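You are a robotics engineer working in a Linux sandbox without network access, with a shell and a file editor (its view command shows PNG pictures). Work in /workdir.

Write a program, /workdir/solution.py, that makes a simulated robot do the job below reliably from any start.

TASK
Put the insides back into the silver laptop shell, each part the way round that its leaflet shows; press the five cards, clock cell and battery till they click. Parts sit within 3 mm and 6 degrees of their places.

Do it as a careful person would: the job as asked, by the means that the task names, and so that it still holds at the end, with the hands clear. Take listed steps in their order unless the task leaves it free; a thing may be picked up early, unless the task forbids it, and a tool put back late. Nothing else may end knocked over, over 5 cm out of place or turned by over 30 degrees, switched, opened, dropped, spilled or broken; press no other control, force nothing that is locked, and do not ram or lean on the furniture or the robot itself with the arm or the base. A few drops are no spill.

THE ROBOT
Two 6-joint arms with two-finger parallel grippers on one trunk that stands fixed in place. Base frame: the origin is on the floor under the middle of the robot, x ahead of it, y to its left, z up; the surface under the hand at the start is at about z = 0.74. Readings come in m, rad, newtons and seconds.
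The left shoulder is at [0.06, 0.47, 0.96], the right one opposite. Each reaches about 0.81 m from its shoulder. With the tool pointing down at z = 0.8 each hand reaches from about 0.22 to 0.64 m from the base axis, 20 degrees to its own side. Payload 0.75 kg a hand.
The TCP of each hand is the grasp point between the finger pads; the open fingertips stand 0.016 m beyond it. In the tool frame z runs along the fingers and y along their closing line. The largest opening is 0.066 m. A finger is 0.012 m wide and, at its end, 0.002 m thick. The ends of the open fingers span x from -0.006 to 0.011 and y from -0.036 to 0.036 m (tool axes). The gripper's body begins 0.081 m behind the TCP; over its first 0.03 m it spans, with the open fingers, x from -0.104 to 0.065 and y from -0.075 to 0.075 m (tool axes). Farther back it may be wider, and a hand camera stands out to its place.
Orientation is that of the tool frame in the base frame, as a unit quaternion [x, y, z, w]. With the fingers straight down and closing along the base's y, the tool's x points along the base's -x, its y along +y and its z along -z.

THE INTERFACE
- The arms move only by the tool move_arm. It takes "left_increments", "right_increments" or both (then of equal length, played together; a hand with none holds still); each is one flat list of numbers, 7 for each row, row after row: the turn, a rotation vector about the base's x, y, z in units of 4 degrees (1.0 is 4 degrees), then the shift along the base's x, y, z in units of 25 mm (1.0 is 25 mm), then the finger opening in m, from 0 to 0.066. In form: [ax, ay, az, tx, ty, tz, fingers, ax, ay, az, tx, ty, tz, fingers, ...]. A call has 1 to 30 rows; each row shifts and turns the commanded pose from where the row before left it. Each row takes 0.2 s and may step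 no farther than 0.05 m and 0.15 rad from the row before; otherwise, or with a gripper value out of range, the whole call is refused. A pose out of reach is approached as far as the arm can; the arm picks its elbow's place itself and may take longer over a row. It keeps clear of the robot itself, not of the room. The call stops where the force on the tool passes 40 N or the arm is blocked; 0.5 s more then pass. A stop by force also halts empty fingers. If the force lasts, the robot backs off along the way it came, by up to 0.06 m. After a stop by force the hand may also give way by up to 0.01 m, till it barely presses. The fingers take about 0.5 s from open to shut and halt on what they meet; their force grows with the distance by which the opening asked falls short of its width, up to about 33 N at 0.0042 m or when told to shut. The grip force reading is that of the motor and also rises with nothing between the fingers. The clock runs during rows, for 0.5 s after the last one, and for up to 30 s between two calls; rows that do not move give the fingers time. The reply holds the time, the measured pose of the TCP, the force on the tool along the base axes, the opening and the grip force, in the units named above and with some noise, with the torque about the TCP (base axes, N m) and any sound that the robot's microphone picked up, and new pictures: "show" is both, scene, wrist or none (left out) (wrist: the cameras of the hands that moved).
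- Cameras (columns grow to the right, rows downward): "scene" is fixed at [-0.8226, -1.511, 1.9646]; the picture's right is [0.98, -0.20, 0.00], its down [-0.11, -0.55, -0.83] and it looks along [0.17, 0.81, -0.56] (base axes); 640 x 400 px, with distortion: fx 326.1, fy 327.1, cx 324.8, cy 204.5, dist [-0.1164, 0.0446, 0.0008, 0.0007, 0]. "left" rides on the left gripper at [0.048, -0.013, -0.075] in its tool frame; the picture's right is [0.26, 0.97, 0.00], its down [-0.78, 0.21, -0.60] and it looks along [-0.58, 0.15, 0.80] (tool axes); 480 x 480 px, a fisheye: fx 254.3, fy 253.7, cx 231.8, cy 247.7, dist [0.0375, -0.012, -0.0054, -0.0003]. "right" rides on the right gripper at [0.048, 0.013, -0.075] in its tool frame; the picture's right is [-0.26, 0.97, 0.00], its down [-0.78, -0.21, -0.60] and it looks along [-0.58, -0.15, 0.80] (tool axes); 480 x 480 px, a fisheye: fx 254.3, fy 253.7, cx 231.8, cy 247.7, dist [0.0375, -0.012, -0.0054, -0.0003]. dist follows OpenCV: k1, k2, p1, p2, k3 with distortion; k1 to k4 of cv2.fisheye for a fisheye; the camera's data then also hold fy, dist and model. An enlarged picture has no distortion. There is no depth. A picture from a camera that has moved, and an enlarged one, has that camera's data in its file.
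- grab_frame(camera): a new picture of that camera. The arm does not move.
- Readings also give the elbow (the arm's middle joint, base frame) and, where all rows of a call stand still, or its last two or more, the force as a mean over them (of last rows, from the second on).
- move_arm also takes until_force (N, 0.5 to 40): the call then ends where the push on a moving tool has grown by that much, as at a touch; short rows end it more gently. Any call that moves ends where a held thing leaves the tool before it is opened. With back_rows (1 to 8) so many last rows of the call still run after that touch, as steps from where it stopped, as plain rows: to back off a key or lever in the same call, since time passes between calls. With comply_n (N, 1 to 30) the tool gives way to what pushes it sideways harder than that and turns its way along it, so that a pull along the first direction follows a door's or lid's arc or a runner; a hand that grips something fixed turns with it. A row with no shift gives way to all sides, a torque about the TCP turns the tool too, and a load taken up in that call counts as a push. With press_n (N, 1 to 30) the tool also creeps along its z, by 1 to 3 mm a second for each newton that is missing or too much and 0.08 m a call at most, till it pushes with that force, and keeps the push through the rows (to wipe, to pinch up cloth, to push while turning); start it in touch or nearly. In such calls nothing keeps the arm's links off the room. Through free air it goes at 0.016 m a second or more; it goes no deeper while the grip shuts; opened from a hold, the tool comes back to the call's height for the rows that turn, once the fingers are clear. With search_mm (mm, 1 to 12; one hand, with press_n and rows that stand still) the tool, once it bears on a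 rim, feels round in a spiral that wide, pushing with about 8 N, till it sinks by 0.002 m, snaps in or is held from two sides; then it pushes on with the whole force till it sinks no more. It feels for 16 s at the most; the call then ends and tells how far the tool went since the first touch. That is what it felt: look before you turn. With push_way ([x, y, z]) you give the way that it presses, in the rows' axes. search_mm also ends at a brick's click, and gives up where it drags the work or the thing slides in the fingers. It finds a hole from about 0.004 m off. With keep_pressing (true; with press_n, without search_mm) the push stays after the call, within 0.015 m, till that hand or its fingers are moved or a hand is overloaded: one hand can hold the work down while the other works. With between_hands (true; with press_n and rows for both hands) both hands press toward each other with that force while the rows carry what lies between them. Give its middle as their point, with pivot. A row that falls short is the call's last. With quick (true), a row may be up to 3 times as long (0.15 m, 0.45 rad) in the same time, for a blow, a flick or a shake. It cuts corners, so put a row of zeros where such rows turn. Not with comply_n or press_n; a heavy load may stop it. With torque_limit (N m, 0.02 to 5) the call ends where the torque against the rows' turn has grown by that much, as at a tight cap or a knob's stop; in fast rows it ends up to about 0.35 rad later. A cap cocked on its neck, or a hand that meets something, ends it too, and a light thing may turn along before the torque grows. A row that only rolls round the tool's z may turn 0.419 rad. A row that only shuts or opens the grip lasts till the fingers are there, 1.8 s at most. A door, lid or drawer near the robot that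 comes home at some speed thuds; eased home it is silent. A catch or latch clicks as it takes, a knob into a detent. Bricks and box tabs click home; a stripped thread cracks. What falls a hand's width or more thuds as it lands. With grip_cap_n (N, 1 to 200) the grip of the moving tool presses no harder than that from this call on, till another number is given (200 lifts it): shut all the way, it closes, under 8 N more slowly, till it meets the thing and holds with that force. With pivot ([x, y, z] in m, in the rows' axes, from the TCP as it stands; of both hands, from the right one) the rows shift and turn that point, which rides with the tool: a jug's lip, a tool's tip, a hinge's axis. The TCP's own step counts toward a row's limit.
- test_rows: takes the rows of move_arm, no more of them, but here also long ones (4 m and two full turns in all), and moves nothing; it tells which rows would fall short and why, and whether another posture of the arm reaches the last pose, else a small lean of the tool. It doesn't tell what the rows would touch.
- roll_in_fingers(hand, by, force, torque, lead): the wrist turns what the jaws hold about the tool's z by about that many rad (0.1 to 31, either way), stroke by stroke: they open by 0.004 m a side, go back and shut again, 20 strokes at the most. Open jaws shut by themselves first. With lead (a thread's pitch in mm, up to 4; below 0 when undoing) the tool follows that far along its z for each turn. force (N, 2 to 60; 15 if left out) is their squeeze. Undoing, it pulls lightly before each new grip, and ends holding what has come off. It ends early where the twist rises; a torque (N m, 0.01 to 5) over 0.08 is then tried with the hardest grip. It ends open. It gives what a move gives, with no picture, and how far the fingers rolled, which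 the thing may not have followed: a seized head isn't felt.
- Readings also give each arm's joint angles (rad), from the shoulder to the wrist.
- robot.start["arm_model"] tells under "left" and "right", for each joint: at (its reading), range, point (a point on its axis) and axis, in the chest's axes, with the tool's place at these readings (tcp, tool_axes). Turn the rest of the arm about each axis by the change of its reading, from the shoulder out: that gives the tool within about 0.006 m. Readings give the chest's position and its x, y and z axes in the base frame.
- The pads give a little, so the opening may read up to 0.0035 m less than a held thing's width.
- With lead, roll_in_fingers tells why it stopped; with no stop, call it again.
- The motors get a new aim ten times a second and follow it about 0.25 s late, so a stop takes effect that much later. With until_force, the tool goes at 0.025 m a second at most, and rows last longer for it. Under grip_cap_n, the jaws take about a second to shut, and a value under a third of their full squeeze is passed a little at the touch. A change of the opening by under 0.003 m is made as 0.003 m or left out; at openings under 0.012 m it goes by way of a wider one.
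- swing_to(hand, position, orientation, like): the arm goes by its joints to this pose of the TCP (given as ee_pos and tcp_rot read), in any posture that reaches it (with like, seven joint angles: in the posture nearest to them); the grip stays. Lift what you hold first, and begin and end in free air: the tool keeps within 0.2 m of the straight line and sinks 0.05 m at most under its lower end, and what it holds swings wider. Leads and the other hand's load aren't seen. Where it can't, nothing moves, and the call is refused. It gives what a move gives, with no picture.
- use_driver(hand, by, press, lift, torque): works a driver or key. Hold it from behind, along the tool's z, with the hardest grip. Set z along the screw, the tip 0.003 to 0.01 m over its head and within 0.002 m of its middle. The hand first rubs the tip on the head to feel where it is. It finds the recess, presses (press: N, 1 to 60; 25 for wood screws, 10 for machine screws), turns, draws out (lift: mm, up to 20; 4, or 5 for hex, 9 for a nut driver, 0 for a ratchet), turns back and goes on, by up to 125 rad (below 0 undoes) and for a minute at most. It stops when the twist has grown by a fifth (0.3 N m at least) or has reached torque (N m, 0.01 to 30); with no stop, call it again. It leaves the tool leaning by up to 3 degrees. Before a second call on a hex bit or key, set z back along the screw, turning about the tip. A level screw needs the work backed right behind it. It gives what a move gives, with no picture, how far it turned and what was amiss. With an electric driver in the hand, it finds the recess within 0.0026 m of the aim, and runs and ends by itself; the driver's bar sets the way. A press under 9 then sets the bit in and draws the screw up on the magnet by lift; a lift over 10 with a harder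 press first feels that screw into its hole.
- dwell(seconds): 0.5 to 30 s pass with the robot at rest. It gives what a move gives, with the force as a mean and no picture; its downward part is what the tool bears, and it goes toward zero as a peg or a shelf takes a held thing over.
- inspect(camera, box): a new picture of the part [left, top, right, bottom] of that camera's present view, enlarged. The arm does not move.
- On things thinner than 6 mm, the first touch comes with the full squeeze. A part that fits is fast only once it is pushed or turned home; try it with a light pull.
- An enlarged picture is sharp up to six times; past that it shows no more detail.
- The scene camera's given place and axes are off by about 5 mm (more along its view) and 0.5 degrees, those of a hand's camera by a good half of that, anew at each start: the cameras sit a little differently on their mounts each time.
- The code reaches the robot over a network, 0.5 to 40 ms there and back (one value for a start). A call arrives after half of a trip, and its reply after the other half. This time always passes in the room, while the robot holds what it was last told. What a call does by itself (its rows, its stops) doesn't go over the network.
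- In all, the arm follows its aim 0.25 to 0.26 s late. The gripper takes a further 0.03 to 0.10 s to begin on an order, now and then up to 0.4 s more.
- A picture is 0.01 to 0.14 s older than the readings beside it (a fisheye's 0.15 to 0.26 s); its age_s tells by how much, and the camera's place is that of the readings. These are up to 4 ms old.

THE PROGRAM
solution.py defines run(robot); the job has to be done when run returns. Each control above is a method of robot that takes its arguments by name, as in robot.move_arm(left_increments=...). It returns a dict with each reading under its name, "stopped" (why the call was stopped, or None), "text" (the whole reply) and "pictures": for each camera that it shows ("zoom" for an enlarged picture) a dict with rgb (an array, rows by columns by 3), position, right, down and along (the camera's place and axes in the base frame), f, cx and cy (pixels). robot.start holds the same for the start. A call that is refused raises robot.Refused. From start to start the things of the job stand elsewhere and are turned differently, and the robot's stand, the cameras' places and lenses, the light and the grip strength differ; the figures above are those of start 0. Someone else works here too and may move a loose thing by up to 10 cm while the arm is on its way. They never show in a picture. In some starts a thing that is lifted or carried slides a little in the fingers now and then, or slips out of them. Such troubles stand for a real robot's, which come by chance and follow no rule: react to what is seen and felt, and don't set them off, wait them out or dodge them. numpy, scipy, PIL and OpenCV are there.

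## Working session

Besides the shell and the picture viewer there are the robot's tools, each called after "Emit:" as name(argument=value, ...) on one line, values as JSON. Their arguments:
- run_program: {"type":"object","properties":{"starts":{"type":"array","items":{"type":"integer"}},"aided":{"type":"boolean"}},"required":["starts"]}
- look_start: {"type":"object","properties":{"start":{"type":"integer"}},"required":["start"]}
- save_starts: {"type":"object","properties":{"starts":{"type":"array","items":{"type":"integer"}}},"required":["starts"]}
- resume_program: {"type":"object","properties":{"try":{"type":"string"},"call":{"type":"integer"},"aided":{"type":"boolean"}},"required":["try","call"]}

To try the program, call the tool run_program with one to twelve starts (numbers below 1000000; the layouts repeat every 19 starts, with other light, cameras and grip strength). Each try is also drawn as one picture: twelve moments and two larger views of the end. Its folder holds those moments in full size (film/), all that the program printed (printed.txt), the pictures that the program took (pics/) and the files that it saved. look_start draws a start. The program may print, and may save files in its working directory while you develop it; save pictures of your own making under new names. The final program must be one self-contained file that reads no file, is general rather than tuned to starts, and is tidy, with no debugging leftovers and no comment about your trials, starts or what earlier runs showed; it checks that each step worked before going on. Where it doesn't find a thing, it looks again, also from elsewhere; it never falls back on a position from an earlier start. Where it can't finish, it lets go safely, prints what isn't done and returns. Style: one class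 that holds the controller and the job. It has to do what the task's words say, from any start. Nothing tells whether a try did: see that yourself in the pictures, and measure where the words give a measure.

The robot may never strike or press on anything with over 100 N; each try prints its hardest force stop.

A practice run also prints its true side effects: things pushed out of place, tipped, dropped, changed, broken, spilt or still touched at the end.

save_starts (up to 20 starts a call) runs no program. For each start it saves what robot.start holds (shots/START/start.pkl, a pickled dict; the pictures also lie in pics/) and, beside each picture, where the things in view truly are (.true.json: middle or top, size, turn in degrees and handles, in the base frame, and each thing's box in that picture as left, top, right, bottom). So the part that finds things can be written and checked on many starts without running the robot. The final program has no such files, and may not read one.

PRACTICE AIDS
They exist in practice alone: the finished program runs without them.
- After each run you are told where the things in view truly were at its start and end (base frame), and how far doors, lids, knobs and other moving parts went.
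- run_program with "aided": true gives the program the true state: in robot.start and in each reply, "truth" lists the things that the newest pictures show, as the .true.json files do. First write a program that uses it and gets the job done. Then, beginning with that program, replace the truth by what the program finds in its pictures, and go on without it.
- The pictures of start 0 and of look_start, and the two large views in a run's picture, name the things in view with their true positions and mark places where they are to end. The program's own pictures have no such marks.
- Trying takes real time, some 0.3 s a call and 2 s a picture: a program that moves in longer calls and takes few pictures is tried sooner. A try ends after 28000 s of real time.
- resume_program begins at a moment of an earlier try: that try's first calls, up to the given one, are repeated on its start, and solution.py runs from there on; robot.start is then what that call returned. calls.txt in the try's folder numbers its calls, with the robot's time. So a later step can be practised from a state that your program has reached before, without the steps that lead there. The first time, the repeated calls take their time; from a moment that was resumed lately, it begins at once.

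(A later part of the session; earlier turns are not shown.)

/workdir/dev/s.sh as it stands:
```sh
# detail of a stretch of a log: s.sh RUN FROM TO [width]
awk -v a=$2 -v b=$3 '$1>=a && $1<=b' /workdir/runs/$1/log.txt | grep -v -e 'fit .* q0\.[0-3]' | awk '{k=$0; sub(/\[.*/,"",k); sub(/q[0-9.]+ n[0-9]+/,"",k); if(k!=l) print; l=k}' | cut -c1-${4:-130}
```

View /workdir/runs/062_start56/film.png

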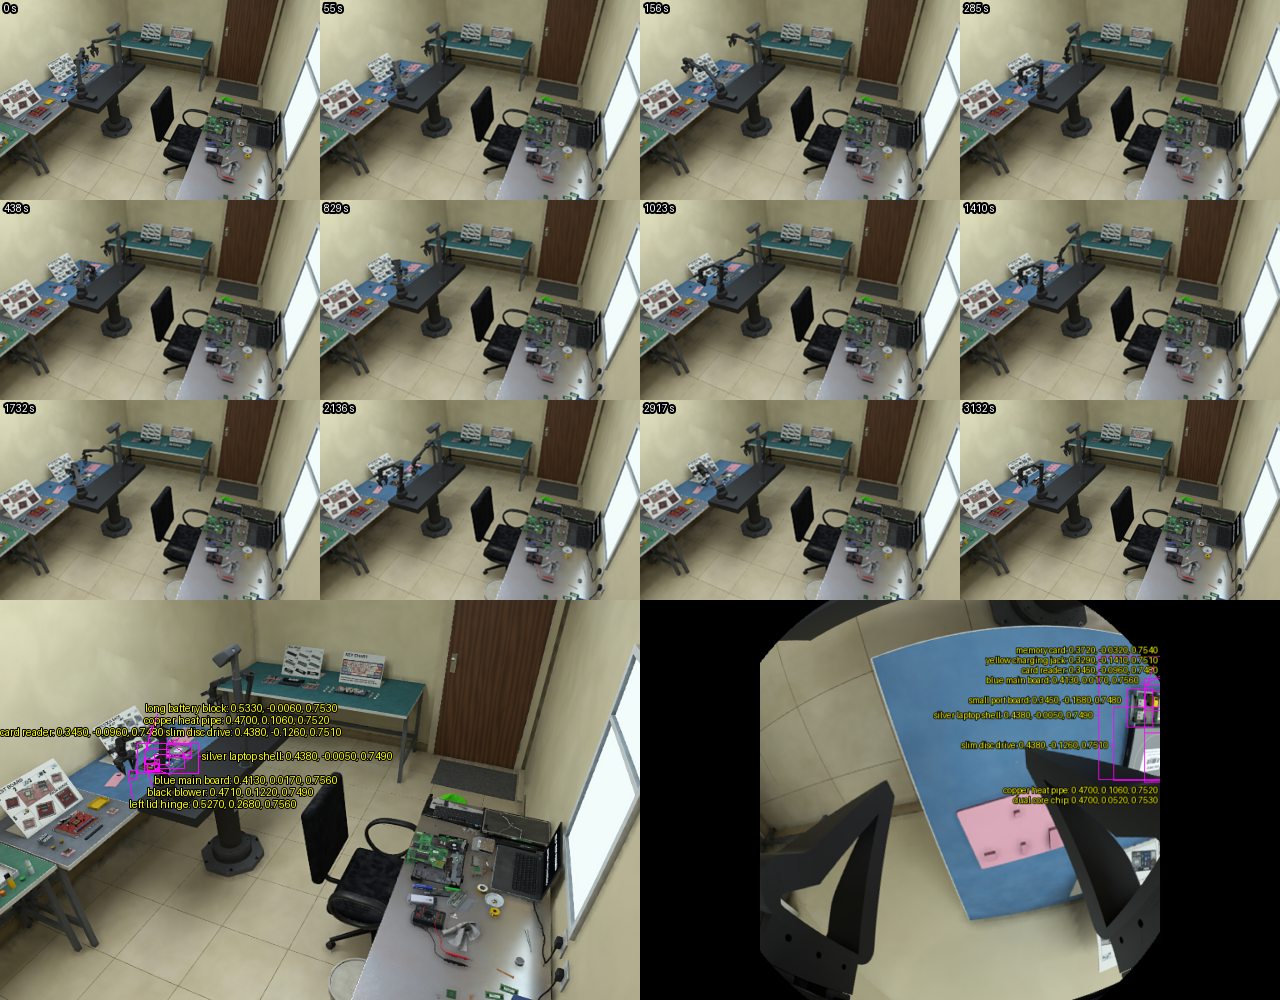

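```bash
cd /workdir; bash dev/s.sh 062_start56 1030 1100 230 | grep -v 'fit ' | head -60; echo ......; bash dev/s.sh 062_start56 1410 1733 230 | grep -v '> spot' | tail -150
```

```text
1038    lower h 0.3 miss [-0.  -0.5 -0.3 -1.2] bear 6.0/5.1
1041 STATE speaker t=1776 cpu=90
1043   at [336.9 -274.0 0.1 | -0.0 0.2 -60.5] ([0.534, 0.116, 0.75], -90.0, 0) ([0.345, -0.273, 0.746], -60.0, 0)
1043    route speaker c0.7 right w24 tip[-0.  -0.3  5. ] lean12 
1043  > pick speaker
1049    lower h -0.4 miss [-0.7 -0.4  0.4  0.9] bear 2.6/4.9
1050    pinch gap 22.9 F 23.5
1052    route speaker c0.5 right w24 tip[ 0.5 -1.2  4.3] lean9 
1052  > insert right
1075    lower h 3.9 miss [-1.8 -1.2 -3.9 -2.2] bear 5.7/4.7
1076    hop miss [ 1.2  1.  -4.2  2.1]
1083    lower h -0.9 miss [ 0.2 -0.1  0.9 -1.5] bear 6.1/4.7
1090    inspect speaker True [-0.3 0.1 -0.1 | 0.4 -0.1 180.0][-0.3 0.1 0.0 | -0.0 0.0 180.0]
1090 STATE battery t=1848 cpu=91
1093   at [633.9 -85.7 -2.1 | 0.3 -0.2 -71.0] ([0.639, -0.085, 0.749], -71.0, 0)
1093    route battery cinf left w49 tip[-88.3   0.5  13.2] lean-48 
1093  > make_room battery
1093   SETBACK in make_room there is no way to bring it to its place
1093 LETGO RuntimeError: there is no way to bring it to its place
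1093  > follow_shell
1095 STATE battery t=1860 cpu=93
1097   at [634.0 -85.6 -0.1 | -0.1 -0.8 -71.1] ([0.639, -0.085, 0.749], -71.0, 0)
1097    route battery cinf left w49 tip[-88.3   0.5  13.2] lean-48 
1097  > make_room battery
1097   SETBACK in make_room there is no way to bring it to its place
1097 LETGO RuntimeError: there is no way to bring it to its place
1097  > follow_shell
1099 STATE battery t=1866 cpu=95
......
1467    lower h -0.2 miss [-0.3 -0.6  0.2  0.5] bear 1.8/5.3
1468    pinch gap 11.5 F 12.9
1470      fit ? q1.00 n269 [-2.0 -0.2 0.1 | -0.3 0.7 0.3] z14.2
1470    route hinge c3.8 left w12 tip[12.6  0.2 27.7] lean35 RELAY [277.5 -153.1 0.4 | 0.0 -0.0 89.3] 
1470  > put_down left
1473      fit ? q1.00 n304 [-0.0 0.1 -0.2 | -0.0 -0.1 -0.0] z23.6
1488    lower h -0.3 miss [-0.2 -0.4  0.3 -0.1] bear 6.5/5.6
1491 STATE hinge t=2612 cpu=164
1494      fit hinge q0.94 n432 [0.5 1.7 0.2 | 0.3 -0.1 -0.1] z0.3
1494   at [276.0 -152.2 0.3 | 0.5 0.2 89.2] ([0.535, 0.155, 0.776], -91.0, 0) ([0.283, -0.153, 0.766], 89.0, 0)
1494    route hinge c0.5 right w6 tip[12.   0.1 25.5] lean6 
1494  > pick hinge
1496      fit hinge q0.76 n533 [0.4 -0.4 0.8 | -0.0 -0.4 -0.0] z1.1
1501    lower h -0.2 miss [ 0.8  1.4  0.2 -1. ] bear 2.8/5.3
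1502    pinch gap 5.2 F 12.8
1504      fit ? q0.86 n288 [0.8 -0.6 0.5 | -0.1 0.4 -0.4] z19.8
1504    route hinge c0.3 right w6 tip[11.1  1.  25. ] lean6 
1504  > insert right
1507      fit ? q0.91 n300 [-0.4 0.4 0.1 | -0.2 0.0 0.1] z39.6
1508      fit ? q0.64 n227 [1.6 2.4 0.8 | -0.0 0.0 0.2] z1.2
1521    lower h -0.0 miss [-0.6 -0.9  0.  -8.3] bear 4.9/4.8
1526      fit ? q0.74 n318 [-0.7 -1.0 -0.3 | -0.0 -0.0 -0.1] z0.0
1526      fit hinge q0.75 n225 [-0.3 0.7 -1.2 | 0.0 0.6 0.9] z-741.2
1528      fit ? q0.71 n415 [-0.9 0.8 -0.2 | 0.1 -0.0 -0.1] z0.2
1528      fit hinge q0.78 n576 [-0.3 0.6 0.6 | -0.1 0.2 0.7] z-739.4
1528    inspect hinge True [-0.4 0.6 0.5 | -0.1 0.2 0.7][-0.3 0.6 0.0 | -0.0 -0.0 0.7]
1528  > review
1530      fit ? q0.82 n558 [0.7 -0.8 -0.1 | -0.0 0.0 0.2] z0.3
1530      fit jack q0.96 n119 [0.0 0.6 0.6 | 0.0 0.1 -0.0] z-739.4
1532      fit ? q0.79 n489 [0.2 -0.1 -0.1 | 0.0 0.2 0.1] z0.3
1532      fit jack q0.88 n281 [-0.0 0.4 0.1 | -0.6 0.4 -0.0] z-739.9
1532    inspect jack True [-0.0 0.4 0.1 | -0.4 0.3 -0.0][-0.0 0.4 0.0 | 0.0 0.0 -0.0]
1536      fit ? q0.92 n395 [1.1 -0.0 -0.2 | 0.0 0.0 0.0] z8.0
1536      fit pipe q0.77 n433 [1.4 -1.3 -2.3 | 0.2 0.1 0.4] z-742.3
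1538      fit ? q0.90 n261 [-0.2 -0.3 -0.3 | 0.0 0.0 0.0] z7.9
1538      fit pipe q0.73 n967 [0.9 -1.1 -0.8 | -0.1 -0.9 0.5] z-740.8
1538    inspect pipe True [0.9 -1.1 -0.8 | -0.3 -0.8 0.5][0.9 -1.1 -0.0 | -0.0 0.0 0.5]
1541      fit ? q0.83 n379 [-1.6 -0.4 -0.3 | 0.0 -0.0 -0.1] z0.1
1541      fit port q0.95 n291 [0.1 0.4 0.3 | -0.4 1.9 -0.1] z-739.7
1544      fit ? q0.88 n479 [0.7 -0.0 -0.1 | -0.1 -0.0 0.1] z0.3
1544      fit port q0.91 n701 [0.2 0.5 0.4 | 0.6 0.6 -0.1] z-739.6
1544    inspect port True [0.2 0.5 0.4 | 0.8 1.0 -0.0][0.2 0.5 0.0 | 0.0 -0.0 -0.0]
1546      fit ? q0.76 n484 [-0.2 1.1 -0.1 | -0.0 0.1 -0.1] z0.3
1546      fit reader q1.00 n411 [-0.1 0.3 -0.1 | -0.5 1.0 -0.2] z-740.1
1548      fit ? q0.81 n540 [0.3 -0.4 0.4 | -0.3 0.1 0.1] z0.8
1548      fit reader q0.97 n942 [-0.1 0.4 -0.1 | 0.4 0.6 -0.2] z-740.1
1548    inspect reader True [-0.1 0.3 -0.1 | -0.3 0.6 -0.2][-0.1 0.4 0.0 | -0.0 -0.0 -0.2]
1552      fit ? q0.83 n389 [0.7 0.2 1.1 | 0.1 -0.0 -0.1] z1.5
1552      fit caddy q1.00 n107 [-0.2 -0.4 -1.3 | -1.0 0.9 -0.2] z-741.3
1552    inspect caddy True [-0.1 -0.5 -0.9 | -1.1 0.4 -0.2][-0.2 -0.4 -0.0 | 0.0 0.0 -0.2]
1555      fit ? q0.85 n678 [-0.6 -0.1 -0.2 | -0.1 -0.1 -0.0] z0.2
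1555      fit drive q0.99 n418 [-0.1 -0.1 -0.6 | 0.2 0.0 -0.0] z-740.6
1555    inspect drive True [-0.1 -0.1 -0.6 | 0.2 0.0 -0.1][-0.1 -0.1 0.0 | -0.0 0.0 -0.0]
1558      fit ? q0.65 n339 [-0.3 0.1 0.4 | -0.0 0.0 0.0] z0.8
1558      fit speaker q1.00 n131 [0.1 -0.1 0.8 | 0.4 -0.3 -0.0] z-739.2
1560      fit ? q0.61 n446 [-0.5 0.2 0.3 | -0.0 0.1 -0.1] z0.8
1560      fit speaker q0.98 n334 [0.1 -0.2 -0.9 | -0.1 -0.5 0.3] z-740.9
1560    inspect speaker True [-0.1 0.2 -0.9 | -0.9 0.1 -179.7][-0.1 0.2 -0.0 | 0.0 0.0 -179.7]
1563      fit ? q0.81 n367 [0.3 0.6 -0.0 | -0.0 0.0 0.2] z0.3
1563      fit speaker q0.90 n131 [0.2 -0.2 1.2 | 0.7 0.4 0.0] z-738.8
1566      fit ? q0.66 n306 [0.8 -0.2 -0.3 | 0.1 -0.2 -0.1] z0.1
1566      fit speaker q0.96 n369 [0.3 -0.3 0.3 | -0.3 -0.5 -0.1] z-739.7
1566    inspect speaker True [-0.4 0.1 0.3 | -0.6 -0.7 -179.9][-0.3 0.3 0.0 | -0.0 -0.0 179.9]
1569      fit ? q0.70 n322 [-0.4 -0.6 0.4 | 0.0 -0.0 0.0] z0.9
1569      fit hinge q0.84 n226 [-0.6 -0.6 -0.9 | -0.0 0.3 -0.0] z-740.9
1571      fit ? q0.55 n264 [-0.6 -0.4 0.6 | -0.1 0.1 -0.1] z1.0
1571      fit hinge q0.79 n575 [-0.6 -0.6 -0.8 | 0.1 0.3 0.1] z-740.8
1571    inspect hinge True [-0.7 -0.6 -0.8 | 0.2 0.3 0.1][-0.6 -0.6 0.0 | -0.0 0.0 0.1]
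1574      fit ? q0.78 n309 [0.4 1.3 -0.1 | -0.0 -0.1 0.0] z0.3
1574      fit hinge q0.83 n242 [-0.4 0.9 -1.2 | -0.4 0.5 0.8] z-741.2
1577      fit ? q0.75 n433 [0.1 0.3 -0.3 | -0.0 -0.0 0.0] z0.1
1577      fit hinge q0.81 n577 [-0.2 0.7 0.7 | -0.1 0.1 0.7] z-739.3
1577    inspect hinge True [-0.2 0.7 0.7 | -0.3 0.1 0.8][-0.2 0.7 -0.0 | -0.0 0.0 0.8]
1577  > sweep
1613 STATE battery t=2849 cpu=174
1615   at [633.8 -85.7 -1.0 | -0.3 -0.0 -71.0] ([0.639, -0.085, 0.749], -71.0, 0)
1615    route battery c24.7 left w49 tip[-88.3   0.5  13.2] lean-48 RELAY [633.8 154.3 -1.0 | -0.3 -0.0 -71.0] TOW
1615  > pick battery
1619      fit battery q0.88 n139 [0.3 -0.6 0.8 | 0.4 0.5 0.2] z-0.1
1625    lower h -1.9 miss [ 0.4 -0.   1.9  0.9] bear 3.5/6.0
1626    hop miss [ 1.3  0.8 -0.8  6.3]
1631    lower h -0.8 miss [-0.5 -0.6  0.8 -5.8] bear 1.4/6.0
1632    pinch gap 45.5 F 32.4
1637 STATE battery t=2899 cpu=176
1640    examine battery False q0.36 [639.0 143.5 1.2 | -0.5 -0.1 -70.0] [([0.649, 0.144, 0.749], -66.0, 0)]
1644   at [643.2 145.3 -1.0 | 0.9 -0.8 -66.2] ([0.649, 0.144, 0.749], -66.0, 0)
1644    route battery c2.7 left w44 tip[ 0.7 -0.  12.4] lean36 
1644  > pick battery
1647      fit battery q0.96 n238 [1.1 -0.6 2.2 | -0.2 -0.1 0.3] z1.2
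1650    lower h 0.1 miss [ 0.6 -0.1 -0.1  0.2] bear 2.7/5.5
1651    pinch gap 43.7 F 33.1
1653      fit battery q0.92 n236 [-0.1 0.1 0.2 | -0.2 -0.5 0.2] z9.4
1653    route battery c1.4 left w44 tip[ 0.5 -0.2 13.1] lean35 
1653  > insert left
1655      fit battery q0.82 n195 [0.0 0.0 0.4 | 0.0 0.2 -0.0] z31.9
1656      fit ? q0.84 n472 [0.8 -0.2 -0.3 | 0.1 0.2 0.3] z0.2
1665    lower h 3.6 miss [-1.1 -0.9 -3.6  2.6] bear 4.3/3.7
1674      fit ? q0.85 n825 [-0.3 1.1 -0.7 | 0.0 0.2 -0.2] z-0.2
1674      fit battery q0.86 n208 [-0.9 0.7 2.7 | 0.8 -3.9 0.4] z-737.3
1674    inspect battery True [-1.1 1.0 3.8 | 1.5 -3.7 0.4][-1.1 1.0 -0.0 | -0.0 -0.0 0.4]
1681    TEXT heard: snap
1682    press battery True
1682  > review
1684      fit ? q0.86 n562 [-0.5 -0.3 -1.2 | -0.0 0.1 -0.1] z-0.7
1684      fit jack q0.94 n110 [0.0 0.6 0.9 | 0.3 0.1 0.0] z-739.1
1686      fit ? q0.80 n516 [-0.3 -0.5 0.2 | -0.0 0.2 0.1] z0.7
1686      fit jack q0.87 n285 [-0.1 0.4 0.1 | -0.3 0.6 -0.2] z-739.9
1686    inspect jack True [-0.1 0.4 0.1 | -0.3 0.6 -0.2][-0.1 0.4 0.0 | -0.0 -0.0 -0.2]
1690      fit ? q0.90 n391 [1.6 -0.1 -0.1 | 0.0 0.0 -0.0] z8.2
1690      fit pipe q0.77 n443 [1.1 -1.3 -1.9 | 0.1 -0.3 0.4] z-741.9
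1692      fit ? q0.89 n245 [-0.8 -0.1 -0.5 | 0.0 0.0 -0.0] z7.8
1692      fit pipe q0.72 n951 [0.8 -1.1 -0.8 | -0.2 -1.0 0.6] z-740.8
1692    inspect pipe True [0.8 -1.2 -0.9 | -0.5 -0.8 0.6][0.8 -1.1 -0.0 | 0.0 0.0 0.6]
1695      fit ? q0.82 n365 [-1.0 -0.2 -0.5 | 0.0 0.0 -0.0] z-0.1
1695      fit port q0.95 n297 [-0.0 0.5 0.3 | 0.2 1.7 -0.0] z-739.7
1698      fit ? q0.87 n499 [0.5 0.4 -0.0 | -0.1 0.0 0.1] z0.4
1698      fit port q0.91 n728 [0.1 0.5 0.4 | 0.5 0.5 -0.1] z-739.6
1698    inspect port True [0.1 0.5 0.4 | 0.5 0.9 -0.1][0.1 0.5 0.0 | -0.0 0.0 -0.1]
1700      fit ? q0.76 n480 [-0.2 1.0 -0.1 | -0.0 0.1 -0.1] z0.4
1700      fit reader q1.00 n422 [-0.1 0.3 -0.1 | -0.7 1.1 -0.2] z-740.1
1702      fit ? q0.79 n543 [0.3 -0.3 0.6 | -0.3 0.2 0.0] z1.0
1702      fit reader q0.97 n932 [-0.1 0.3 -0.0 | -0.3 0.6 -0.2] z-740.0
1702    inspect reader True [-0.1 0.3 -0.0 | -0.2 0.7 -0.2][-0.1 0.3 0.0 | -0.0 0.0 -0.2]
1706      fit ? q0.83 n392 [0.3 -0.4 0.6 | 0.1 0.0 -0.1] z1.1
1706      fit caddy q1.00 n106 [-0.2 0.0 -0.8 | -1.0 0.3 -0.2] z-740.8
1706    inspect caddy True [-0.2 0.0 -0.7 | -1.1 0.2 -0.2][-0.2 0.0 0.0 | -0.0 -0.0 -0.2]
1709      fit ? q0.84 n714 [-0.3 -0.2 -0.6 | -0.1 -0.1 0.0] z-0.2
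1709      fit drive q0.99 n416 [-0.3 -0.1 -0.6 | 0.3 -0.2 -0.0] z-740.6
1709    inspect drive True [-0.3 -0.1 -0.6 | 0.3 -0.3 -0.0][-0.3 -0.1 0.0 | -0.0 0.0 -0.0]
1712      fit ? q0.55 n310 [-0.4 0.5 0.4 | -0.0 -0.0 0.0] z0.9
1712      fit speaker q0.92 n131 [-0.4 0.0 1.1 | 0.2 -0.0 -0.0] z-738.9
1714      fit ? q0.43 n315 [-0.3 0.4 0.3 | -0.0 0.1 -0.2] z0.8
1714      fit speaker q0.91 n307 [-0.2 0.1 0.1 | 0.0 -1.1 0.3] z-739.9
1714    inspect speaker True [0.3 -0.1 0.0 | -1.0 -0.2 -179.7][0.3 -0.1 0.0 | 0.0 0.0 -179.7]
1717      fit ? q0.72 n346 [0.3 0.7 0.5 | -0.1 0.0 0.1] z0.9
1717      fit speaker q0.92 n132 [0.1 -0.1 0.6 | 0.2 0.1 0.0] z-739.4
1720      fit ? q0.56 n286 [0.6 -0.2 0.1 | 0.1 -0.1 -0.0] z0.5
1720      fit speaker q0.93 n357 [0.2 -0.1 -0.0 | -0.1 -0.2 -0.1] z-740.0
1720    inspect speaker True [-0.2 0.1 0.1 | 0.8 -0.0 179.9][-0.2 0.1 0.0 | -0.0 0.0 179.9]
1723      fit ? q0.68 n336 [-0.3 -0.1 0.3 | 0.0 -0.0 -0.0] z0.8
1723      fit hinge q0.49 n140 [0.2 -0.3 2.8 | -0.0 2.9 0.1] z-737.2
1725      fit ? q0.56 n265 [-0.5 -0.1 0.1 | -0.1 0.0 -0.1] z0.5
1725    inspect hinge False [-0.2 -2.5 -1.1 | 0.3 -2.3 0.2][-0.6 -0.6 0.0 | 0.0 0.0 0.1]
1728      fit ? q0.72 n306 [0.4 0.8 -0.1 | -0.0 -0.1 -0.1] z0.3
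1728      fit hinge q0.82 n238 [-0.2 0.8 -1.1 | -0.5 0.4 0.7] z-741.1
1731      fit ? q0.63 n400 [0.1 0.5 0.1 | 0.0 -0.0 -0.1] z0.5
1731      fit hinge q0.80 n588 [-0.2 0.5 0.6 | -0.1 0.1 0.6] z-739.4
1731    inspect hinge True [-0.2 0.5 0.6 | -0.2 0.1 0.5][-0.2 0.5 0.0 | 0.0 0.0 0.6]
1731 LETGO NoneType: None
1733 STATE end t=3132 cpu=183
```

```bash
cd /workdir; bash dev/s.sh 062_start49 935 1030 200 | grep -v '> spot' | head -90; cat dev/sf.py | head -30
```

```text
940    lower h 6.3 miss [-1.1  0.  -6.3 -3.2] bear 9.0/6.5
941    hop miss [-0.9 -2.3 -8.  -6.5]
948    lower h 6.7 miss [ 1.2  0.4 -6.7  4.7] bear 6.8/6.5
949    hop miss [ 1.1 -0.6 -7.4  1.5]
957    lower h 6.2 miss [-0.9  0.3 -6.2  2.8] bear 7.2/6.5
958    hop miss [ -1.   -0.8  -7.7 -12.1]
966    lower h 5.9 miss [-0.5  0.5 -5.9  1.7] bear 6.5/6.5
967    hop miss [ 1.3 -0.9 -7.7  1.3]
981    lower h 3.4 miss [-0.8  0.1 -3.4  3.7] bear 12.3/6.5
981  > lay_down left
986      fit ? q0.82 n453 [-0.1 0.6 -0.5 | -0.0 0.0 0.0] z-0.8
986      fit caddy q0.46 n112 [5.9 -1.7 2.7 | 3.4 -0.4 6.2] z-737.3
986    inspect caddy False [4.5 11.7 3.8 | 3.2 0.1 5.9][4.5 11.7 3.8 | 3.2 0.1 5.9]
986 STATE caddy t=1749 cpu=99
988   at [331.3 273.7 7.1 | 3.3 -2.8 -80.2] ([0.33, 0.27, 0.753], -81.0, 5)
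988  > nudge caddy
992    lower h -1.0 miss [ 1.2 -1.7  1.  -8.9] bear 2.7/5.7
994    shove left 16.9 to [318.7 272.9 7.1 | 3.3 -2.8 -80.2]
996      fit ? q0.82 n485 [0.2 -0.4 -0.6 | 0.0 -0.0 0.1] z-0.9
996      fit caddy q0.90 n197 [3.1 5.3 3.7 | 3.1 1.4 9.2] z-736.3
996    inspect caddy False [2.9 5.2 3.7 | 3.8 1.3 9.0][2.9 5.2 3.7 | 3.8 1.3 9.0]
996 STATE caddy t=1764 cpu=100
998   at [324.4 274.3 6.9 | 4.0 -2.1 -77.0] ([0.322, 0.27, 0.753], -78.0, 4)
998  > nudge caddy
1002    lower h 0.1 miss [ 0.2 -0.3 -0.1 -3.1] bear 3.1/5.1
1004    shove left 12.1 to [321.4 274.1 6.9 | 4.0 -2.1 -77.0]
1006      fit ? q0.83 n426 [0.1 -0.6 -0.8 | -0.1 0.1 0.0] z-1.1
1006      fit caddy q0.91 n191 [3.1 5.3 3.7 | 3.2 1.3 9.2] z-736.3
1006    inspect caddy False [3.1 5.3 4.1 | 4.2 1.2 9.1][3.1 5.3 4.1 | 4.2 1.2 9.1]
1006 STATE caddy t=1782 cpu=101
1008   at [324.4 274.2 7.3 | 4.1 -2.4 -77.0] ([0.322, 0.27, 0.753], -78.0, 4)
1008  > nudge caddy
1012    lower h -0.0 miss [ 0.2  0.7  0.  -2.4] bear 2.5/5.4
1014    shove left 12.6 to [318.1 273.8 7.3 | 4.1 -2.4 -77.0]
1016      fit ? q0.82 n466 [-0.0 0.6 -0.8 | -0.1 -0.0 -0.0] z-1.1
1016      fit caddy q0.91 n197 [3.2 5.2 3.6 | 3.2 1.4 9.4] z-736.4
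1016    inspect caddy False [3.2 5.2 4.0 | 4.3 1.4 9.4][3.2 5.2 4.0 | 4.3 1.4 9.4]
1016 STATE caddy t=1801 cpu=101
1018   at [323.9 274.1 7.0 | 4.1 -2.4 -76.7] ([0.322, 0.27, 0.753], -78.0, 4)
1018  > nudge caddy
1022    lower h 0.4 miss [ 1.  -0.6 -0.4 -3.9] bear 2.6/5.1
1024    shove left 11.7 to [318.1 273.7 7.0 | 4.1 -2.4 -76.7]
1026      fit ? q0.81 n386 [-0.1 -0.2 -0.9 | -0.0 0.1 -0.0] z-1.2
1026      fit caddy q0.90 n193 [3.2 5.3 3.7 | 3.0 1.2 9.3] z-736.3
1026    inspect caddy False [3.2 5.3 4.1 | 4.1 1.3 9.4][3.2 5.3 4.1 | 4.1 1.3 9.4]
1026 STATE caddy t=1821 cpu=102
1028   at [324.0 274.1 7.2 | 4.1 -2.4 -76.8] ([0.322, 0.27, 0.753], -78.0, 4)
1028 LETGO RuntimeError: it is stuck short of its place
1028  > follow_shell
1030      fit ? q0.87 n765 [-0.2 -0.3 -0.7 | 0.0 -0.0 -0.1] z-1.0
exec(open('dev/sw.py').read())
def unpack(d): rgb,m=d['image'];return SimpleNamespace(**{**d,'image':np.dstack([tones(rgb),m.astype(np.float32)])})
def loadfit(r,n):
    n,_,j=str(n).partition('.');fs=sorted(glob.glob('%s/fit%04d_*.pkl'%(r,int(n))),key=lambda f:int(f.split('_')[-1][:-4]))
    N,k,V,solids,guess,P,doubt,error=pickle.load(open(fs[int(j or 0)],'rb'));return SimpleNamespace(kind=k,views=[unpack(v) for v in V],solids=solids,guess=guess,pose=P,doubt=doubt,error=error)
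def lastrun(s=None): return sorted(glob.glob('runs/*_start%s'%(s or '*')))[-1]
if __name__=='__main__':
    r=sys.argv[1] if '/' in sys.argv[1] else lastrun(sys.argv[1].strip('-'));ims=[];lb=[]
    for n in sys.argv[2:]:
        f=loadfit(r,n.strip('cr'))
        for v in f.views: ims.append(overlay(v,[(f.solids,f.pose)],crop='c' in n,raw='r' in n));lb.append(n+f.kind)
    sheet(ims,cols=min(4,len(ims)),size=400 if len(ims)>3 else 480,labels=lb)
```

```bash
cd /workdir; bash dev/s.sh 062_start56 875 935 200 | grep -v '> spot' | head -70; echo; bash dev/s.sh 062_start50 330 445 200 | grep -v '> spot' | head -90
```

```text
880    lower h 6.6 miss [-0.7 -0.7 -6.6 -2.9] bear 5.1/4.7
881    hop miss [-1.2  0.3 -7.2  2.7]
885    lower h 7.2 miss [ 0.2 -0.5 -7.2 -0.1] bear 5.0/4.7
886    hop miss [ 0.4  0.  -7.2 -3.4]
892    lower h 6.4 miss [-1.  -0.4 -6.4  0.5] bear 5.8/4.7
893    hop miss [ 1.   1.3 -6.8  1.3]
903    lower h 4.4 miss [ 0.3  0.2 -4.4 -1.5] bear 5.3/4.7
903  > lay_down right
908      fit ? q0.85 n557 [1.1 0.9 -0.2 | -0.0 -0.0 -0.1] z0.2
908      fit drive q0.68 n286 [-3.9 -2.8 4.1 | -4.9 0.3 -5.1] z-735.9
910      fit ? q0.83 n880 [-0.1 -0.2 -0.3 | -0.1 -0.0 0.0] z0.1
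910      fit drive q0.59 n622 [0.3 -0.4 -0.0 | -0.7 0.1 0.1] z-735.9
910    inspect drive False [-24.3 -13.4 5.3 | -5.5 0.4 -4.9][-24.3 -13.4 5.3 | -5.5 0.4 -4.9]
910 STATE drive t=1554 cpu=81
912   at [444.3 -151.6 9.1 | -4.3 -3.9 84.4] ([0.45, -0.151, 0.757], -95.0, 6)
912  > nudge drive
915    lower h -1.9 miss [1.2 1.9 1.9 0.8] bear 1.8/4.9
917    shove right 20.7 to [423.6 -151.3 9.1 | -4.3 -3.9 84.4]
919      fit ? q0.86 n696 [0.1 0.2 -0.9 | -0.1 -0.0 0.0] z-0.5
919      fit drive q0.43 n202 [6.5 -2.3 3.2 | -2.8 -1.4 -1.7] z-736.8
919    inspect drive False [-27.2 -1.3 2.9 | -3.2 -0.1 -1.8][-27.2 -1.3 2.9 | -3.2 -0.1 -1.8]
919 STATE drive t=1569 cpu=81
921   at [432.0 -154.1 6.2 | -2.4 -2.6 87.6] ([0.438, -0.153, 0.755], -92.0, 4)
921  > nudge drive
925    lower h -0.3 miss [ 0.4 -0.5  0.3 -0.3] bear 4.7/5.1
927    shove right 4.9 to [428.3 -154.1 6.2 | -2.4 -2.6 87.6]
929      fit ? q0.86 n688 [-0.0 -0.4 -0.7 | -0.1 -0.0 -0.0] z-0.3
929      fit drive q1.00 n404 [-0.3 -2.5 -2.9 | 3.7 0.5 1.5] z-740.9
929    inspect drive False [-27.5 0.0 -0.9 | 0.4 0.3 -0.3][-27.5 0.0 -0.9 | 0.4 0.3 -0.3]
929 STATE drive t=1584 cpu=82
931   at [430.5 -154.3 2.2 | 0.4 0.3 89.2] ([0.437, -0.153, 0.751], -91.0, 0)
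931  > nudge drive

332      fit memory q0.98 n724 [0.3 -0.2 -0.4 | 1.0 -0.2 0.0] z4.4
336    lower h -0.1 miss [-0.1 -0.3  0.1  5.3] bear 5.8/5.4
337    pinch gap 29.3 F 11.0
339      fit memory q0.90 n615 [0.3 0.0 -0.1 | 0.4 0.5 -0.2] z20.4
339    route memory c0.5 left w30 tip[-0.3  0.5  1.2] lean6 
339  > insert left
341    STOPPED stopped in row 1 (left hand): the held thing left the tool; the commanded pose is now the measured one
341   SETBACK in insert it slipped out of the fingers
341 LETGO RuntimeError: it slipped out of the fingers
341  > follow_shell
343      fit ? q0.88 n762 [-0.3 -0.6 -0.3 | -0.1 -0.1 -0.1] z0.0
343 STATE memory t=626 cpu=51
345    marking 0.32 green
345    examine memory True q0.59 [371.4 83.8 10.4 | 4.3 1.7 -4.2] [([0.533, -0.141, 0.754], -88.0, 0)]
345   at [371.4 83.8 10.4 | 4.3 1.7 -4.2] ([0.533, -0.141, 0.754], -88.0, 0)
345    route memory c2.0 left w30 tip[ -0.  -12.9   0.7] lean12 
345  > pick memory
348      fit memory q0.70 n255 [-0.1 0.1 3.1 | 0.1 0.0 0.0] z13.4
353    lower h -0.1 miss [ 0.5 -0.5  0.1 -1.1] bear 2.2/5.0
354    pinch gap 29.3 F 11.1
356      fit memory q0.56 n367 [-0.3 0.1 1.6 | 3.1 0.1 0.3] z31.8
356    route memory c1.1 left w30 tip[  0.3 -13.4   0.5] lean15 
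356  > insert left
358      fit memory q0.52 n325 [0.4 0.2 -0.2 | 2.6 -0.0 -0.1] z40.7
359      fit ? q0.74 n157 [0.2 0.6 -0.7 | -0.0 -0.0 0.0] z7.4
371    lower h 1.9 miss [-0.6 -0.  -1.9 -2.3] bear 5.8/4.7
376      fit ? q0.88 n365 [-0.2 -0.2 -0.4 | -0.0 -0.1 -0.0] z7.7
376      fit memory q0.61 n298 [0.2 0.4 1.8 | -0.3 -0.3 -0.4] z-738.2
376    inspect memory True [0.2 0.4 2.0 | -0.2 -0.1 -0.3][0.2 0.4 0.0 | -0.0 -0.0 -0.4]
383    STOPPED stopped in row 6 (left hand): the force on the tool passed its limit at 40 N (the readings are from after the stop); the commanded pose is now the measured one
384   SETBACK in press it did not click
384 LETGO RuntimeError: it did not click
384  > follow_shell
386      fit ? q0.82 n757 [1.2 -0.3 -0.0 | -0.0 -0.1 0.0] z0.3
388      fit ? q0.87 n290 [0.0 -0.8 -0.4 | -0.0 -0.0 -0.3] z7.8
388      fit memory q0.52 n233 [3.0 5.2 1.5 | -0.2 -0.8 -3.6] z-738.5
390      fit ? q0.71 n402 [-0.2 0.2 -0.5 | 0.0 -0.1 -0.1] z7.6
390      fit memory q0.64 n690 [3.0 5.2 1.1 | -1.6 0.5 -3.7] z-738.9
390    inspect memory False [3.1 5.2 1.2 | -1.4 0.1 -3.8][3.1 5.2 1.2 | -1.5 0.1 -3.8]
390 STATE memory t=702 cpu=54
392    marking 0.29 green
392    examine memory True q0.58 [393.6 103.9 15.1 | -1.8 -0.4 -95.5] [([0.533, -0.141, 0.754], -88.0, 0)]
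392   at [393.6 103.9 15.1 | -1.8 -0.4 -95.5] ([0.533, -0.141, 0.754], -88.0, 0)
392    route memory c1.2 left w30 tip[0.  0.4 0.2] lean-6 
392  > pick memory
394      fit memory q0.61 n434 [-0.2 -0.4 -0.7 | -1.0 0.3 -0.2] z14.3
397    lower h -0.4 miss [-0.4  0.2  0.4  0.1] bear 2.8/5.0
398    pinch gap 29.3 F 10.9
400      fit memory q0.56 n363 [0.1 1.6 0.1 | -1.3 0.2 -0.2] z30.8
400    route memory c0.5 left w30 tip[-0.1  1.7  1.2] lean-8 
400  > insert left
402      fit memory q0.58 n384 [-0.3 -0.2 0.3 | -0.2 0.0 0.1] z40.3
403      fit ? q0.66 n303 [0.4 0.3 -0.6 | -0.0 -0.1 -0.0] z7.5
417    lower h 2.1 miss [-1.2  0.5 -2.1  0.7] bear 6.2/5.4
418    hop miss [ 1.8 -1.1 -2.   1.8]
420    lower h 1.7 miss [ 0.5 -0.7 -1.7  3.9] bear 6.3/5.4
425      fit ? q0.86 n386 [-1.2 -0.7 -0.4 | -0.0 -0.1 0.3] z7.7
425      fit memory q0.62 n314 [0.7 0.5 1.8 | -0.1 0.5 -0.3] z-738.2
425    inspect memory True [0.7 0.4 2.6 | 0.5 0.4 -0.3][0.7 0.5 0.0 | 0.0 0.0 -0.3]
433   SETBACK in press it did not click
433 LETGO RuntimeError: it did not click
434  > follow_shell
436      fit ? q0.84 n767 [1.6 1.5 -0.4 | -0.1 -0.1 0.0] z-0.1
438      fit ? q0.91 n291 [-0.4 0.3 -0.5 | 0.0 -0.0 -0.0] z7.6
438      fit memory q0.59 n271 [5.7 5.0 1.3 | -0.4 -0.4 -7.8] z-738.7
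440      fit ? q0.69 n381 [-0.3 -0.2 -0.7 | 0.0 -0.1 -0.0] z7.4
440      fit memory q0.65 n713 [5.7 5.1 1.0 | -1.6 0.7 -7.9] z-739.0
440    inspect memory False [5.7 5.1 1.0 | -1.1 0.7 -8.2][5.7 5.1 1.0 | -1.2 0.7 -8.1]
440 STATE memory t=780 cpu=57
442    marking 0.29 green
442    examine memory True q0.61 [394.7 100.5 14.9 | -1.8 -0.4 -99.7] [([0.533, -0.141, 0.754], -88.0, 0)]
442   at [394.7 100.5 14.9 | -1.8 -0.4 -99.7] ([0.533, -0.141, 0.754], -88.0, 0)
442    route memory c1.2 left w30 tip[0.  0.4 0.2] lean-6 
442  > pick memory
444      fit memory q0.59 n416 [-0.5 -0.3 -0.5 | -1.2 0.4 -0.1] z14.4
```

```bash
cd /workdir; python3 dev/sf.py runs/062_start50 339 348 348r 356r 358r 376.1 376.1r 394r; bash dev/s.sh 062_start50 555 640 200 | grep -v '> spot' | head -60
```

```text
559    STOPPED stopped in row 7 (left hand): the force on the tool passed its limit at 40 N (the readings are from after the stop); the commanded pose is now the measured one
560   SETBACK in press it did not click
560 LETGO RuntimeError: it did not click
560  > follow_shell
562      fit ? q0.82 n764 [1.2 -0.3 -0.4 | -0.1 -0.1 -0.0] z-0.1
564      fit ? q0.89 n300 [-0.5 0.1 -0.3 | 0.0 -0.0 0.0] z7.8
564      fit memory q0.54 n238 [2.7 3.0 1.8 | 0.0 -0.7 -2.3] z-738.2
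566      fit ? q0.73 n419 [-0.4 0.2 -0.5 | 0.0 -0.1 -0.1] z7.6
566      fit memory q0.63 n658 [2.7 3.2 1.1 | -1.5 0.9 -2.6] z-738.9
566    inspect memory False [2.7 3.2 1.1 | -1.3 0.9 -2.7][2.7 3.2 1.1 | -1.3 0.9 -2.7]
566 STATE memory t=983 cpu=67
569    marking 0.44 green
569    examine memory True q0.97 [535.6 -142.5 12.0 | -0.8 0.5 -88.2] [([0.533, -0.141, 0.754], -88.0, 0)]
569   at [535.6 -142.5 12.0 | -0.8 0.5 -88.2] ([0.533, -0.141, 0.754], -88.0, 0)
569    route memory c8.3 right w30 tip[-0.   0.9  0.7] lean12 RELAY [334.2 15.6 4.3 | 0.0 0.0 -1.7] 
569  > pick memory
572      fit memory q0.96 n661 [0.3 -0.4 -0.1 | 0.5 0.4 0.0] z11.9
576    lower h 0.1 miss [-0.1 -0.  -0.1  0.2] bear 3.2/5.8
577    pinch gap 29.3 F 10.2
579      fit memory q0.97 n616 [0.5 0.5 0.5 | 0.4 -0.7 -0.0] z28.8
579    route memory c8.0 right w30 tip[-0.5  0.2 -0.2] lean11 RELAY [334.2 15.6 4.3 | 0.0 0.0 -1.7] 
579  > put_down right
582      fit memory q0.89 n556 [-0.2 0.0 0.4 | 0.6 0.0 -0.2] z32.0
586    lower h 2.5 miss [-1.1 -0.7 -2.5 -0.9] bear 6.9/5.0
589 STATE memory t=1035 cpu=71
591    marking 0.44 green
591    examine memory True q0.98 [334.8 16.0 4.9 | 1.1 -0.4 -1.7] [([0.332, 0.016, 0.745], -2.0, 0)]
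591   at [334.8 16.0 4.9 | 1.1 -0.4 -1.7] ([0.332, 0.016, 0.745], -2.0, 0)
591    route memory c1.3 left w30 tip[-0.  -0.4  0.2] lean6 
591  > pick memory
594      fit memory q0.95 n705 [-0.3 0.8 -0.7 | -1.6 0.1 0.0] z4.2
598    lower h 0.4 miss [ 0.4 -0.3 -0.4  1.3] bear 6.2/5.5
599    pinch gap 29.3 F 11.5
601      fit memory q0.87 n588 [-0.2 -0.3 0.5 | -0.8 -0.1 0.7] z20.5
601    route memory c0.5 left w30 tip[ 0.2 -0.1  1.1] lean5 
601  > insert left
603      fit memory q0.90 n608 [0.1 0.0 0.1 | 0.2 -0.0 0.1] z40.8
604      fit ? q0.89 n225 [0.3 0.1 -0.1 | 0.0 -0.1 0.1] z8.1
612    lower h 1.3 miss [-0.1  0.1 -1.3  1.1] bear 5.7/5.4
617      fit ? q0.76 n187 [0.0 0.0 -0.5 | -0.0 -0.1 -0.0] z7.6
617      fit memory q0.84 n401 [0.0 -0.1 1.5 | -0.3 -0.5 -0.3] z-738.5
617    inspect memory True [0.0 -0.1 1.3 | -0.6 -0.3 -0.3][0.0 -0.1 0.0 | -0.0 0.0 -0.3]
620    TEXT heard: snap
621    press memory True
621 STATE cell t=1090 cpu=72
623   at [447.3 -273.0 12.4 | -0.0 -0.0 0.0]
623    route cell c1.4 right w20 tip[ 1.5 -2.7  2.8] lean30 
623  > pick cell
626      fit cell q1.00 n203 [-0.3 0.3 0.4 | -0.0 -0.0 0.0] z12.8
630    lower h -1.0 miss [0.4 0.6 1.  6.7] bear 1.7/5.5
631    hop miss [-0.9 -0.5 -2.7 -2. ]
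632    lower h 0.3 miss [ 0.2  0.3 -0.3 -1.6] bear 2.5/5.5
633    pinch gap 18.8 F 8.0
635      fit cell q0.95 n105 [-0.2 -0.9 -0.3 | -0.1 0.0 0.0] z29.8
635    route cell c0.7 right w20 tip[ 1.5 -1.4  3.8] lean30 
635  > insert right
639      fit cell q1.00 n113 [0.3 0.2 0.4 | -0.5 0.1 0.0] z39.8
640      fit ? q0.82 n324 [0.1 0.3 0.4 | -0.1 0.1 0.0] z8.5
```

View /tmp/a.png

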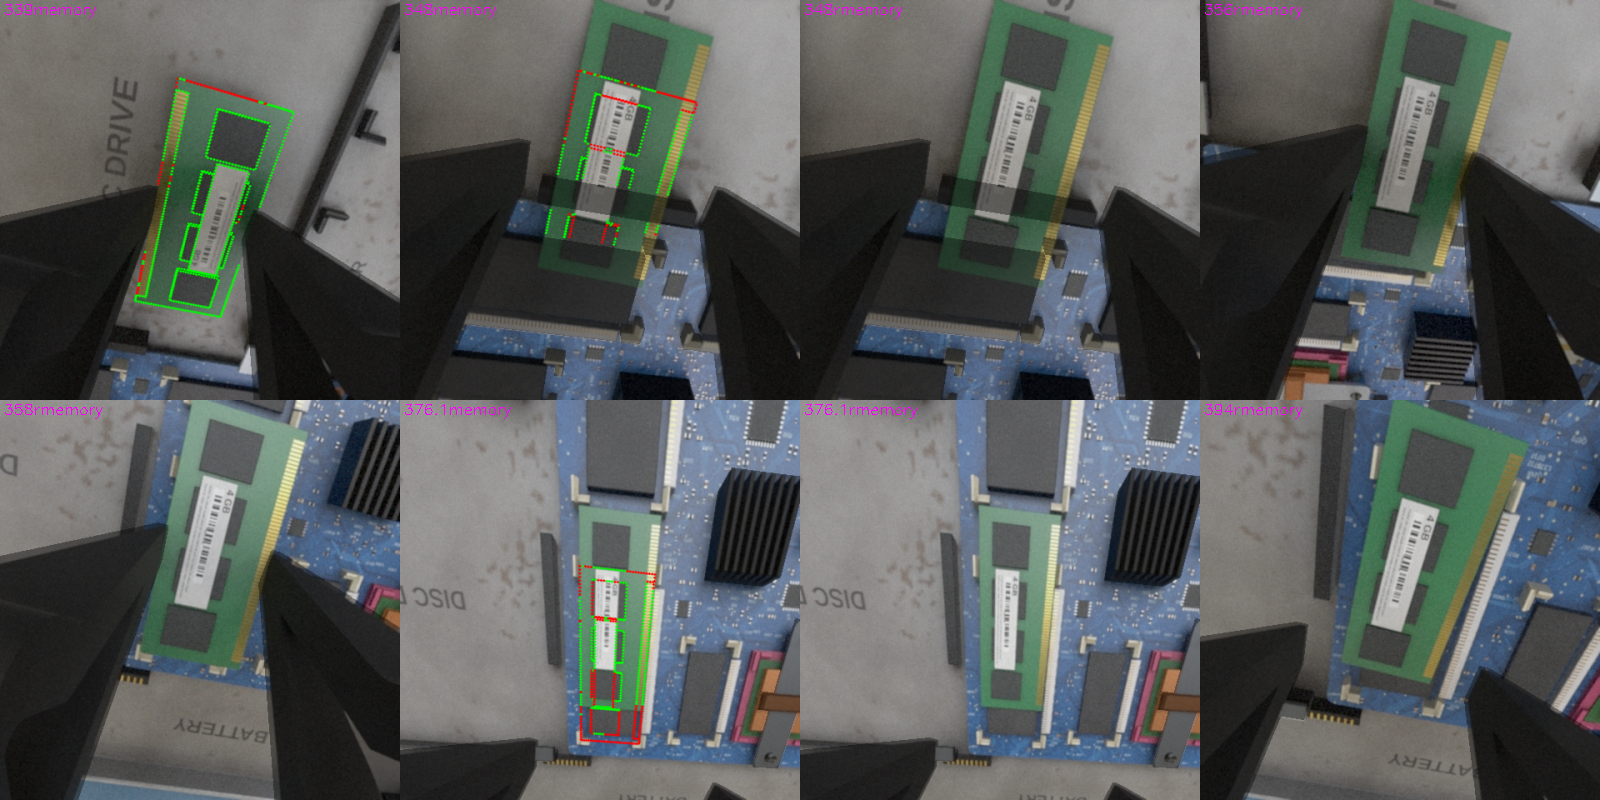

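```bash
cd /workdir; awk '$1>=880 && $1<=941' runs/062_start49/log.txt | grep -v 'fit .* q0\.[0-3]' | cut -c1-200; echo; awk '$1>=835 && $1<=881' runs/062_start56/log.txt | grep -v 'fit .* q0\.[0-3]' | cut -c1-200; awk '$1>=700 && $1<=730' runs/062_start57/log.txt | grep -v 'fit .* q0\.[0-3]' | cut -c1-200
```

```text
883    lower h -0.4 miss [0.8 0.2 0.4 4.6] bear 2.1/5.6
885    shove left 78.0 to [370.7 361.1 -0.7 | -0.5 0.7 -86.4]
885 STATE caddy t=1594 cpu=96
887   at [370.8 361.5 -0.6 | -0.5 0.6 -86.3] ([0.371, 0.357, 0.745], -87.0, 0)
887  > stand_up caddy
892    lower h -0.5 miss [ 0.2 -0.9  0.5  5.7] bear 2.8/5.1
897  > follow_shell
899      fit ? q0.87 n1005 [3.1 -0.7 -0.7 | -0.0 -0.0 0.1] z-1.1
899 STATE upright caddy t=1632 cpu=97
901      fit upright caddy q0.94 n99 [0.4 1.1 -0.1 | -0.0 0.0 -0.3] z-0.4
901   at [373.2 327.4 -0.4 | -0.0 0.0 -86.7] ([0.373, 0.323, 0.775], 93.0, 90)
901    route upright caddy c0.4 left w9 tip[-0.  -0.3 49. ] lean12 
901  > pick upright caddy
903      fit upright caddy q0.92 n348 [-0.6 -0.6 -0.1 | 0.0 0.1 0.3] z-0.5
908    lower h -0.3 miss [ 0.5 -0.   0.3 -1. ] bear 2.5/5.2
909    pinch gap 8.9 F 25.0
911      fit upright caddy q0.53 n98 [2.1 -0.0 0.1 | -0.0 -1.5 -0.2] z16.7
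911    route upright caddy c0.2 left w9 tip[-0.9 -0.2 49. ] lean12 
911  > insert left
912    STOPPED stopped in row 5 (left hand): the held thing left the tool; the commanded pose is now the measured one
912   SETBACK in insert it slipped out of the fingers
912 LETGO RuntimeError: it slipped out of the fingers
912  > follow_shell
914      fit ? q0.91 n918 [0.2 0.0 -0.7 | 0.0 -0.0 0.0] z-1.0
914 STATE upright caddy t=1650 cpu=98
916      fit upright caddy q0.56 n72 [-5.8 3.6 -0.0 | -0.1 -0.6 1.1] z3.6
916      fit upright caddy q0.76 n141 [-8.0 1.0 -0.1 | -0.0 0.1 -0.1] z3.6
916   at [364.1 330.8 3.6 | 0.1 0.1 -88.0] ([0.371, 0.326, 0.775], 92.0, 90)
916    route upright caddy c1.5 left w9 tip[ 0.   0.3 49. ] lean-12 
916  > pick upright caddy
918      fit upright caddy q0.59 n244 [0.4 -0.1 -0.0 | 0.0 -0.0 0.6] z3.6
918      fit upright caddy q0.60 n250 [-2.4 0.1 -0.0 | 0.0 -0.1 0.6] z3.6
918      fit upright caddy q0.58 n241 [3.1 -0.1 -0.0 | 0.0 -0.0 0.6] z3.6
918      fit upright caddy q0.58 n242 [0.4 -2.7 -0.0 | 0.0 -0.0 0.6] z3.6
918      fit upright caddy q0.59 n245 [0.4 2.8 0.0 | -0.0 -0.0 0.6] z3.6
922    lower h -0.8 miss [ 1.2 -0.7  0.8  0.5] bear 3.3/5.9
923    pinch gap 8.9 F 25.0
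925      fit upright caddy q0.63 n181 [0.4 -1.8 -0.0 | -0.0 -0.0 -0.2] z20.3
925    route upright caddy c0.6 left w9 tip[-0.   1.  48.9] lean-11 
925  > insert left
927      fit upright caddy q0.45 n139 [-0.0 -2.0 -0.0 | 0.1 -0.0 0.0] z33.6
928      fit ? q0.78 n957 [0.1 -0.4 -0.4 | 0.1 0.1 0.1] z-0.7
940    lower h 6.3 miss [-1.1  0.  -6.3 -3.2] bear 9.0/6.5
941    hop miss [-0.9 -2.3 -8.  -6.5]

840    lower h 8.1 miss [ 0.1 -0.6 -8.1 -3.1] bear 5.4/4.7
841    hop miss [ 1.7  1.3 -8.7 -0.1]
848    lower h 8.2 miss [-0.1 -0.9 -8.2 -1. ] bear 5.1/4.7
849    hop miss [ 1.9  1.  -8.3 -5.1]
857    lower h 8.4 miss [-0.8 -0.7 -8.4  1.9] bear 4.9/4.7
858    hop miss [ 3.8  1.6 -8.8 -8.8]
866    lower h 7.2 miss [-1.  -0.6 -7.2 -0.6] bear 5.1/4.7
867    hop miss [ 4.   1.4 -7.3 -3.2]
872    lower h 6.3 miss [-1.1 -0.4 -6.3  1.1] bear 4.7/4.7
873    hop miss [ 0.5  0.2 -7.  -1.1]
880    lower h 6.6 miss [-0.7 -0.7 -6.6 -2.9] bear 5.1/4.7
881    hop miss [-1.2  0.3 -7.2  2.7]
702    lower h 1.0 miss [-0.  -0.5 -1.  -0.4] bear 6.0/5.1
707      fit ? q0.89 n648 [-0.1 0.2 -0.7 | -0.0 -0.1 0.1] z7.5
707      fit storage q0.96 n379 [-0.1 0.4 1.8 | -0.3 0.3 -0.8] z-738.2
707      fit storage q0.96 n343 [-0.6 0.5 0.7 | -0.6 -0.6 -0.9] z-738.5
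707    inspect storage True [-0.1 0.4 1.5 | -0.2 -0.8 -0.8][-0.1 0.4 0.0 | -0.0 -0.0 -0.8]
717    STOPPED stopped in row 5 (left hand): the force on the tool passed its limit at 40 N (the readings are from after the stop); the commanded pose is now the measured one
718   SETBACK in press it did not click
718 LETGO RuntimeError: it did not click
718  > follow_shell
720      fit ? q0.89 n996 [-1.1 -0.9 -0.6 | 0.1 0.0 -0.0] z-0.2
722      fit ? q0.89 n665 [0.3 0.2 -0.6 | 0.0 -0.1 -0.0] z7.6
722      fit storage q0.98 n278 [-0.4 -0.1 2.0 | -1.0 0.3 -0.1] z-738.0
722      fit storage q0.98 n278 [-0.3 -0.5 1.9 | -1.0 0.4 0.7] z-738.1
722    inspect storage True [-0.4 -0.1 1.9 | -1.0 0.4 -0.1][-0.4 -0.1 -0.0 | -0.0 -0.0 -0.1]
725    TEXT heard: snap
726    press storage True
726 STATE port t=1313 cpu=72
728   at [447.9 -373.1 0.7 | 0.2 0.5 -37.4] ([0.434, -0.375, 0.744], -38.0, 0)
728    route port c5.0 right w34 tip[4.9 0.  3. ] lean6 RELAY [332.4 20.9 4.4 | 0.0 -0.0 -173.9] 
728  > pick port
730      fit port q0.91 n687 [0.3 0.2 0.3 | 0.5 -0.2 0.1] z1.1
```

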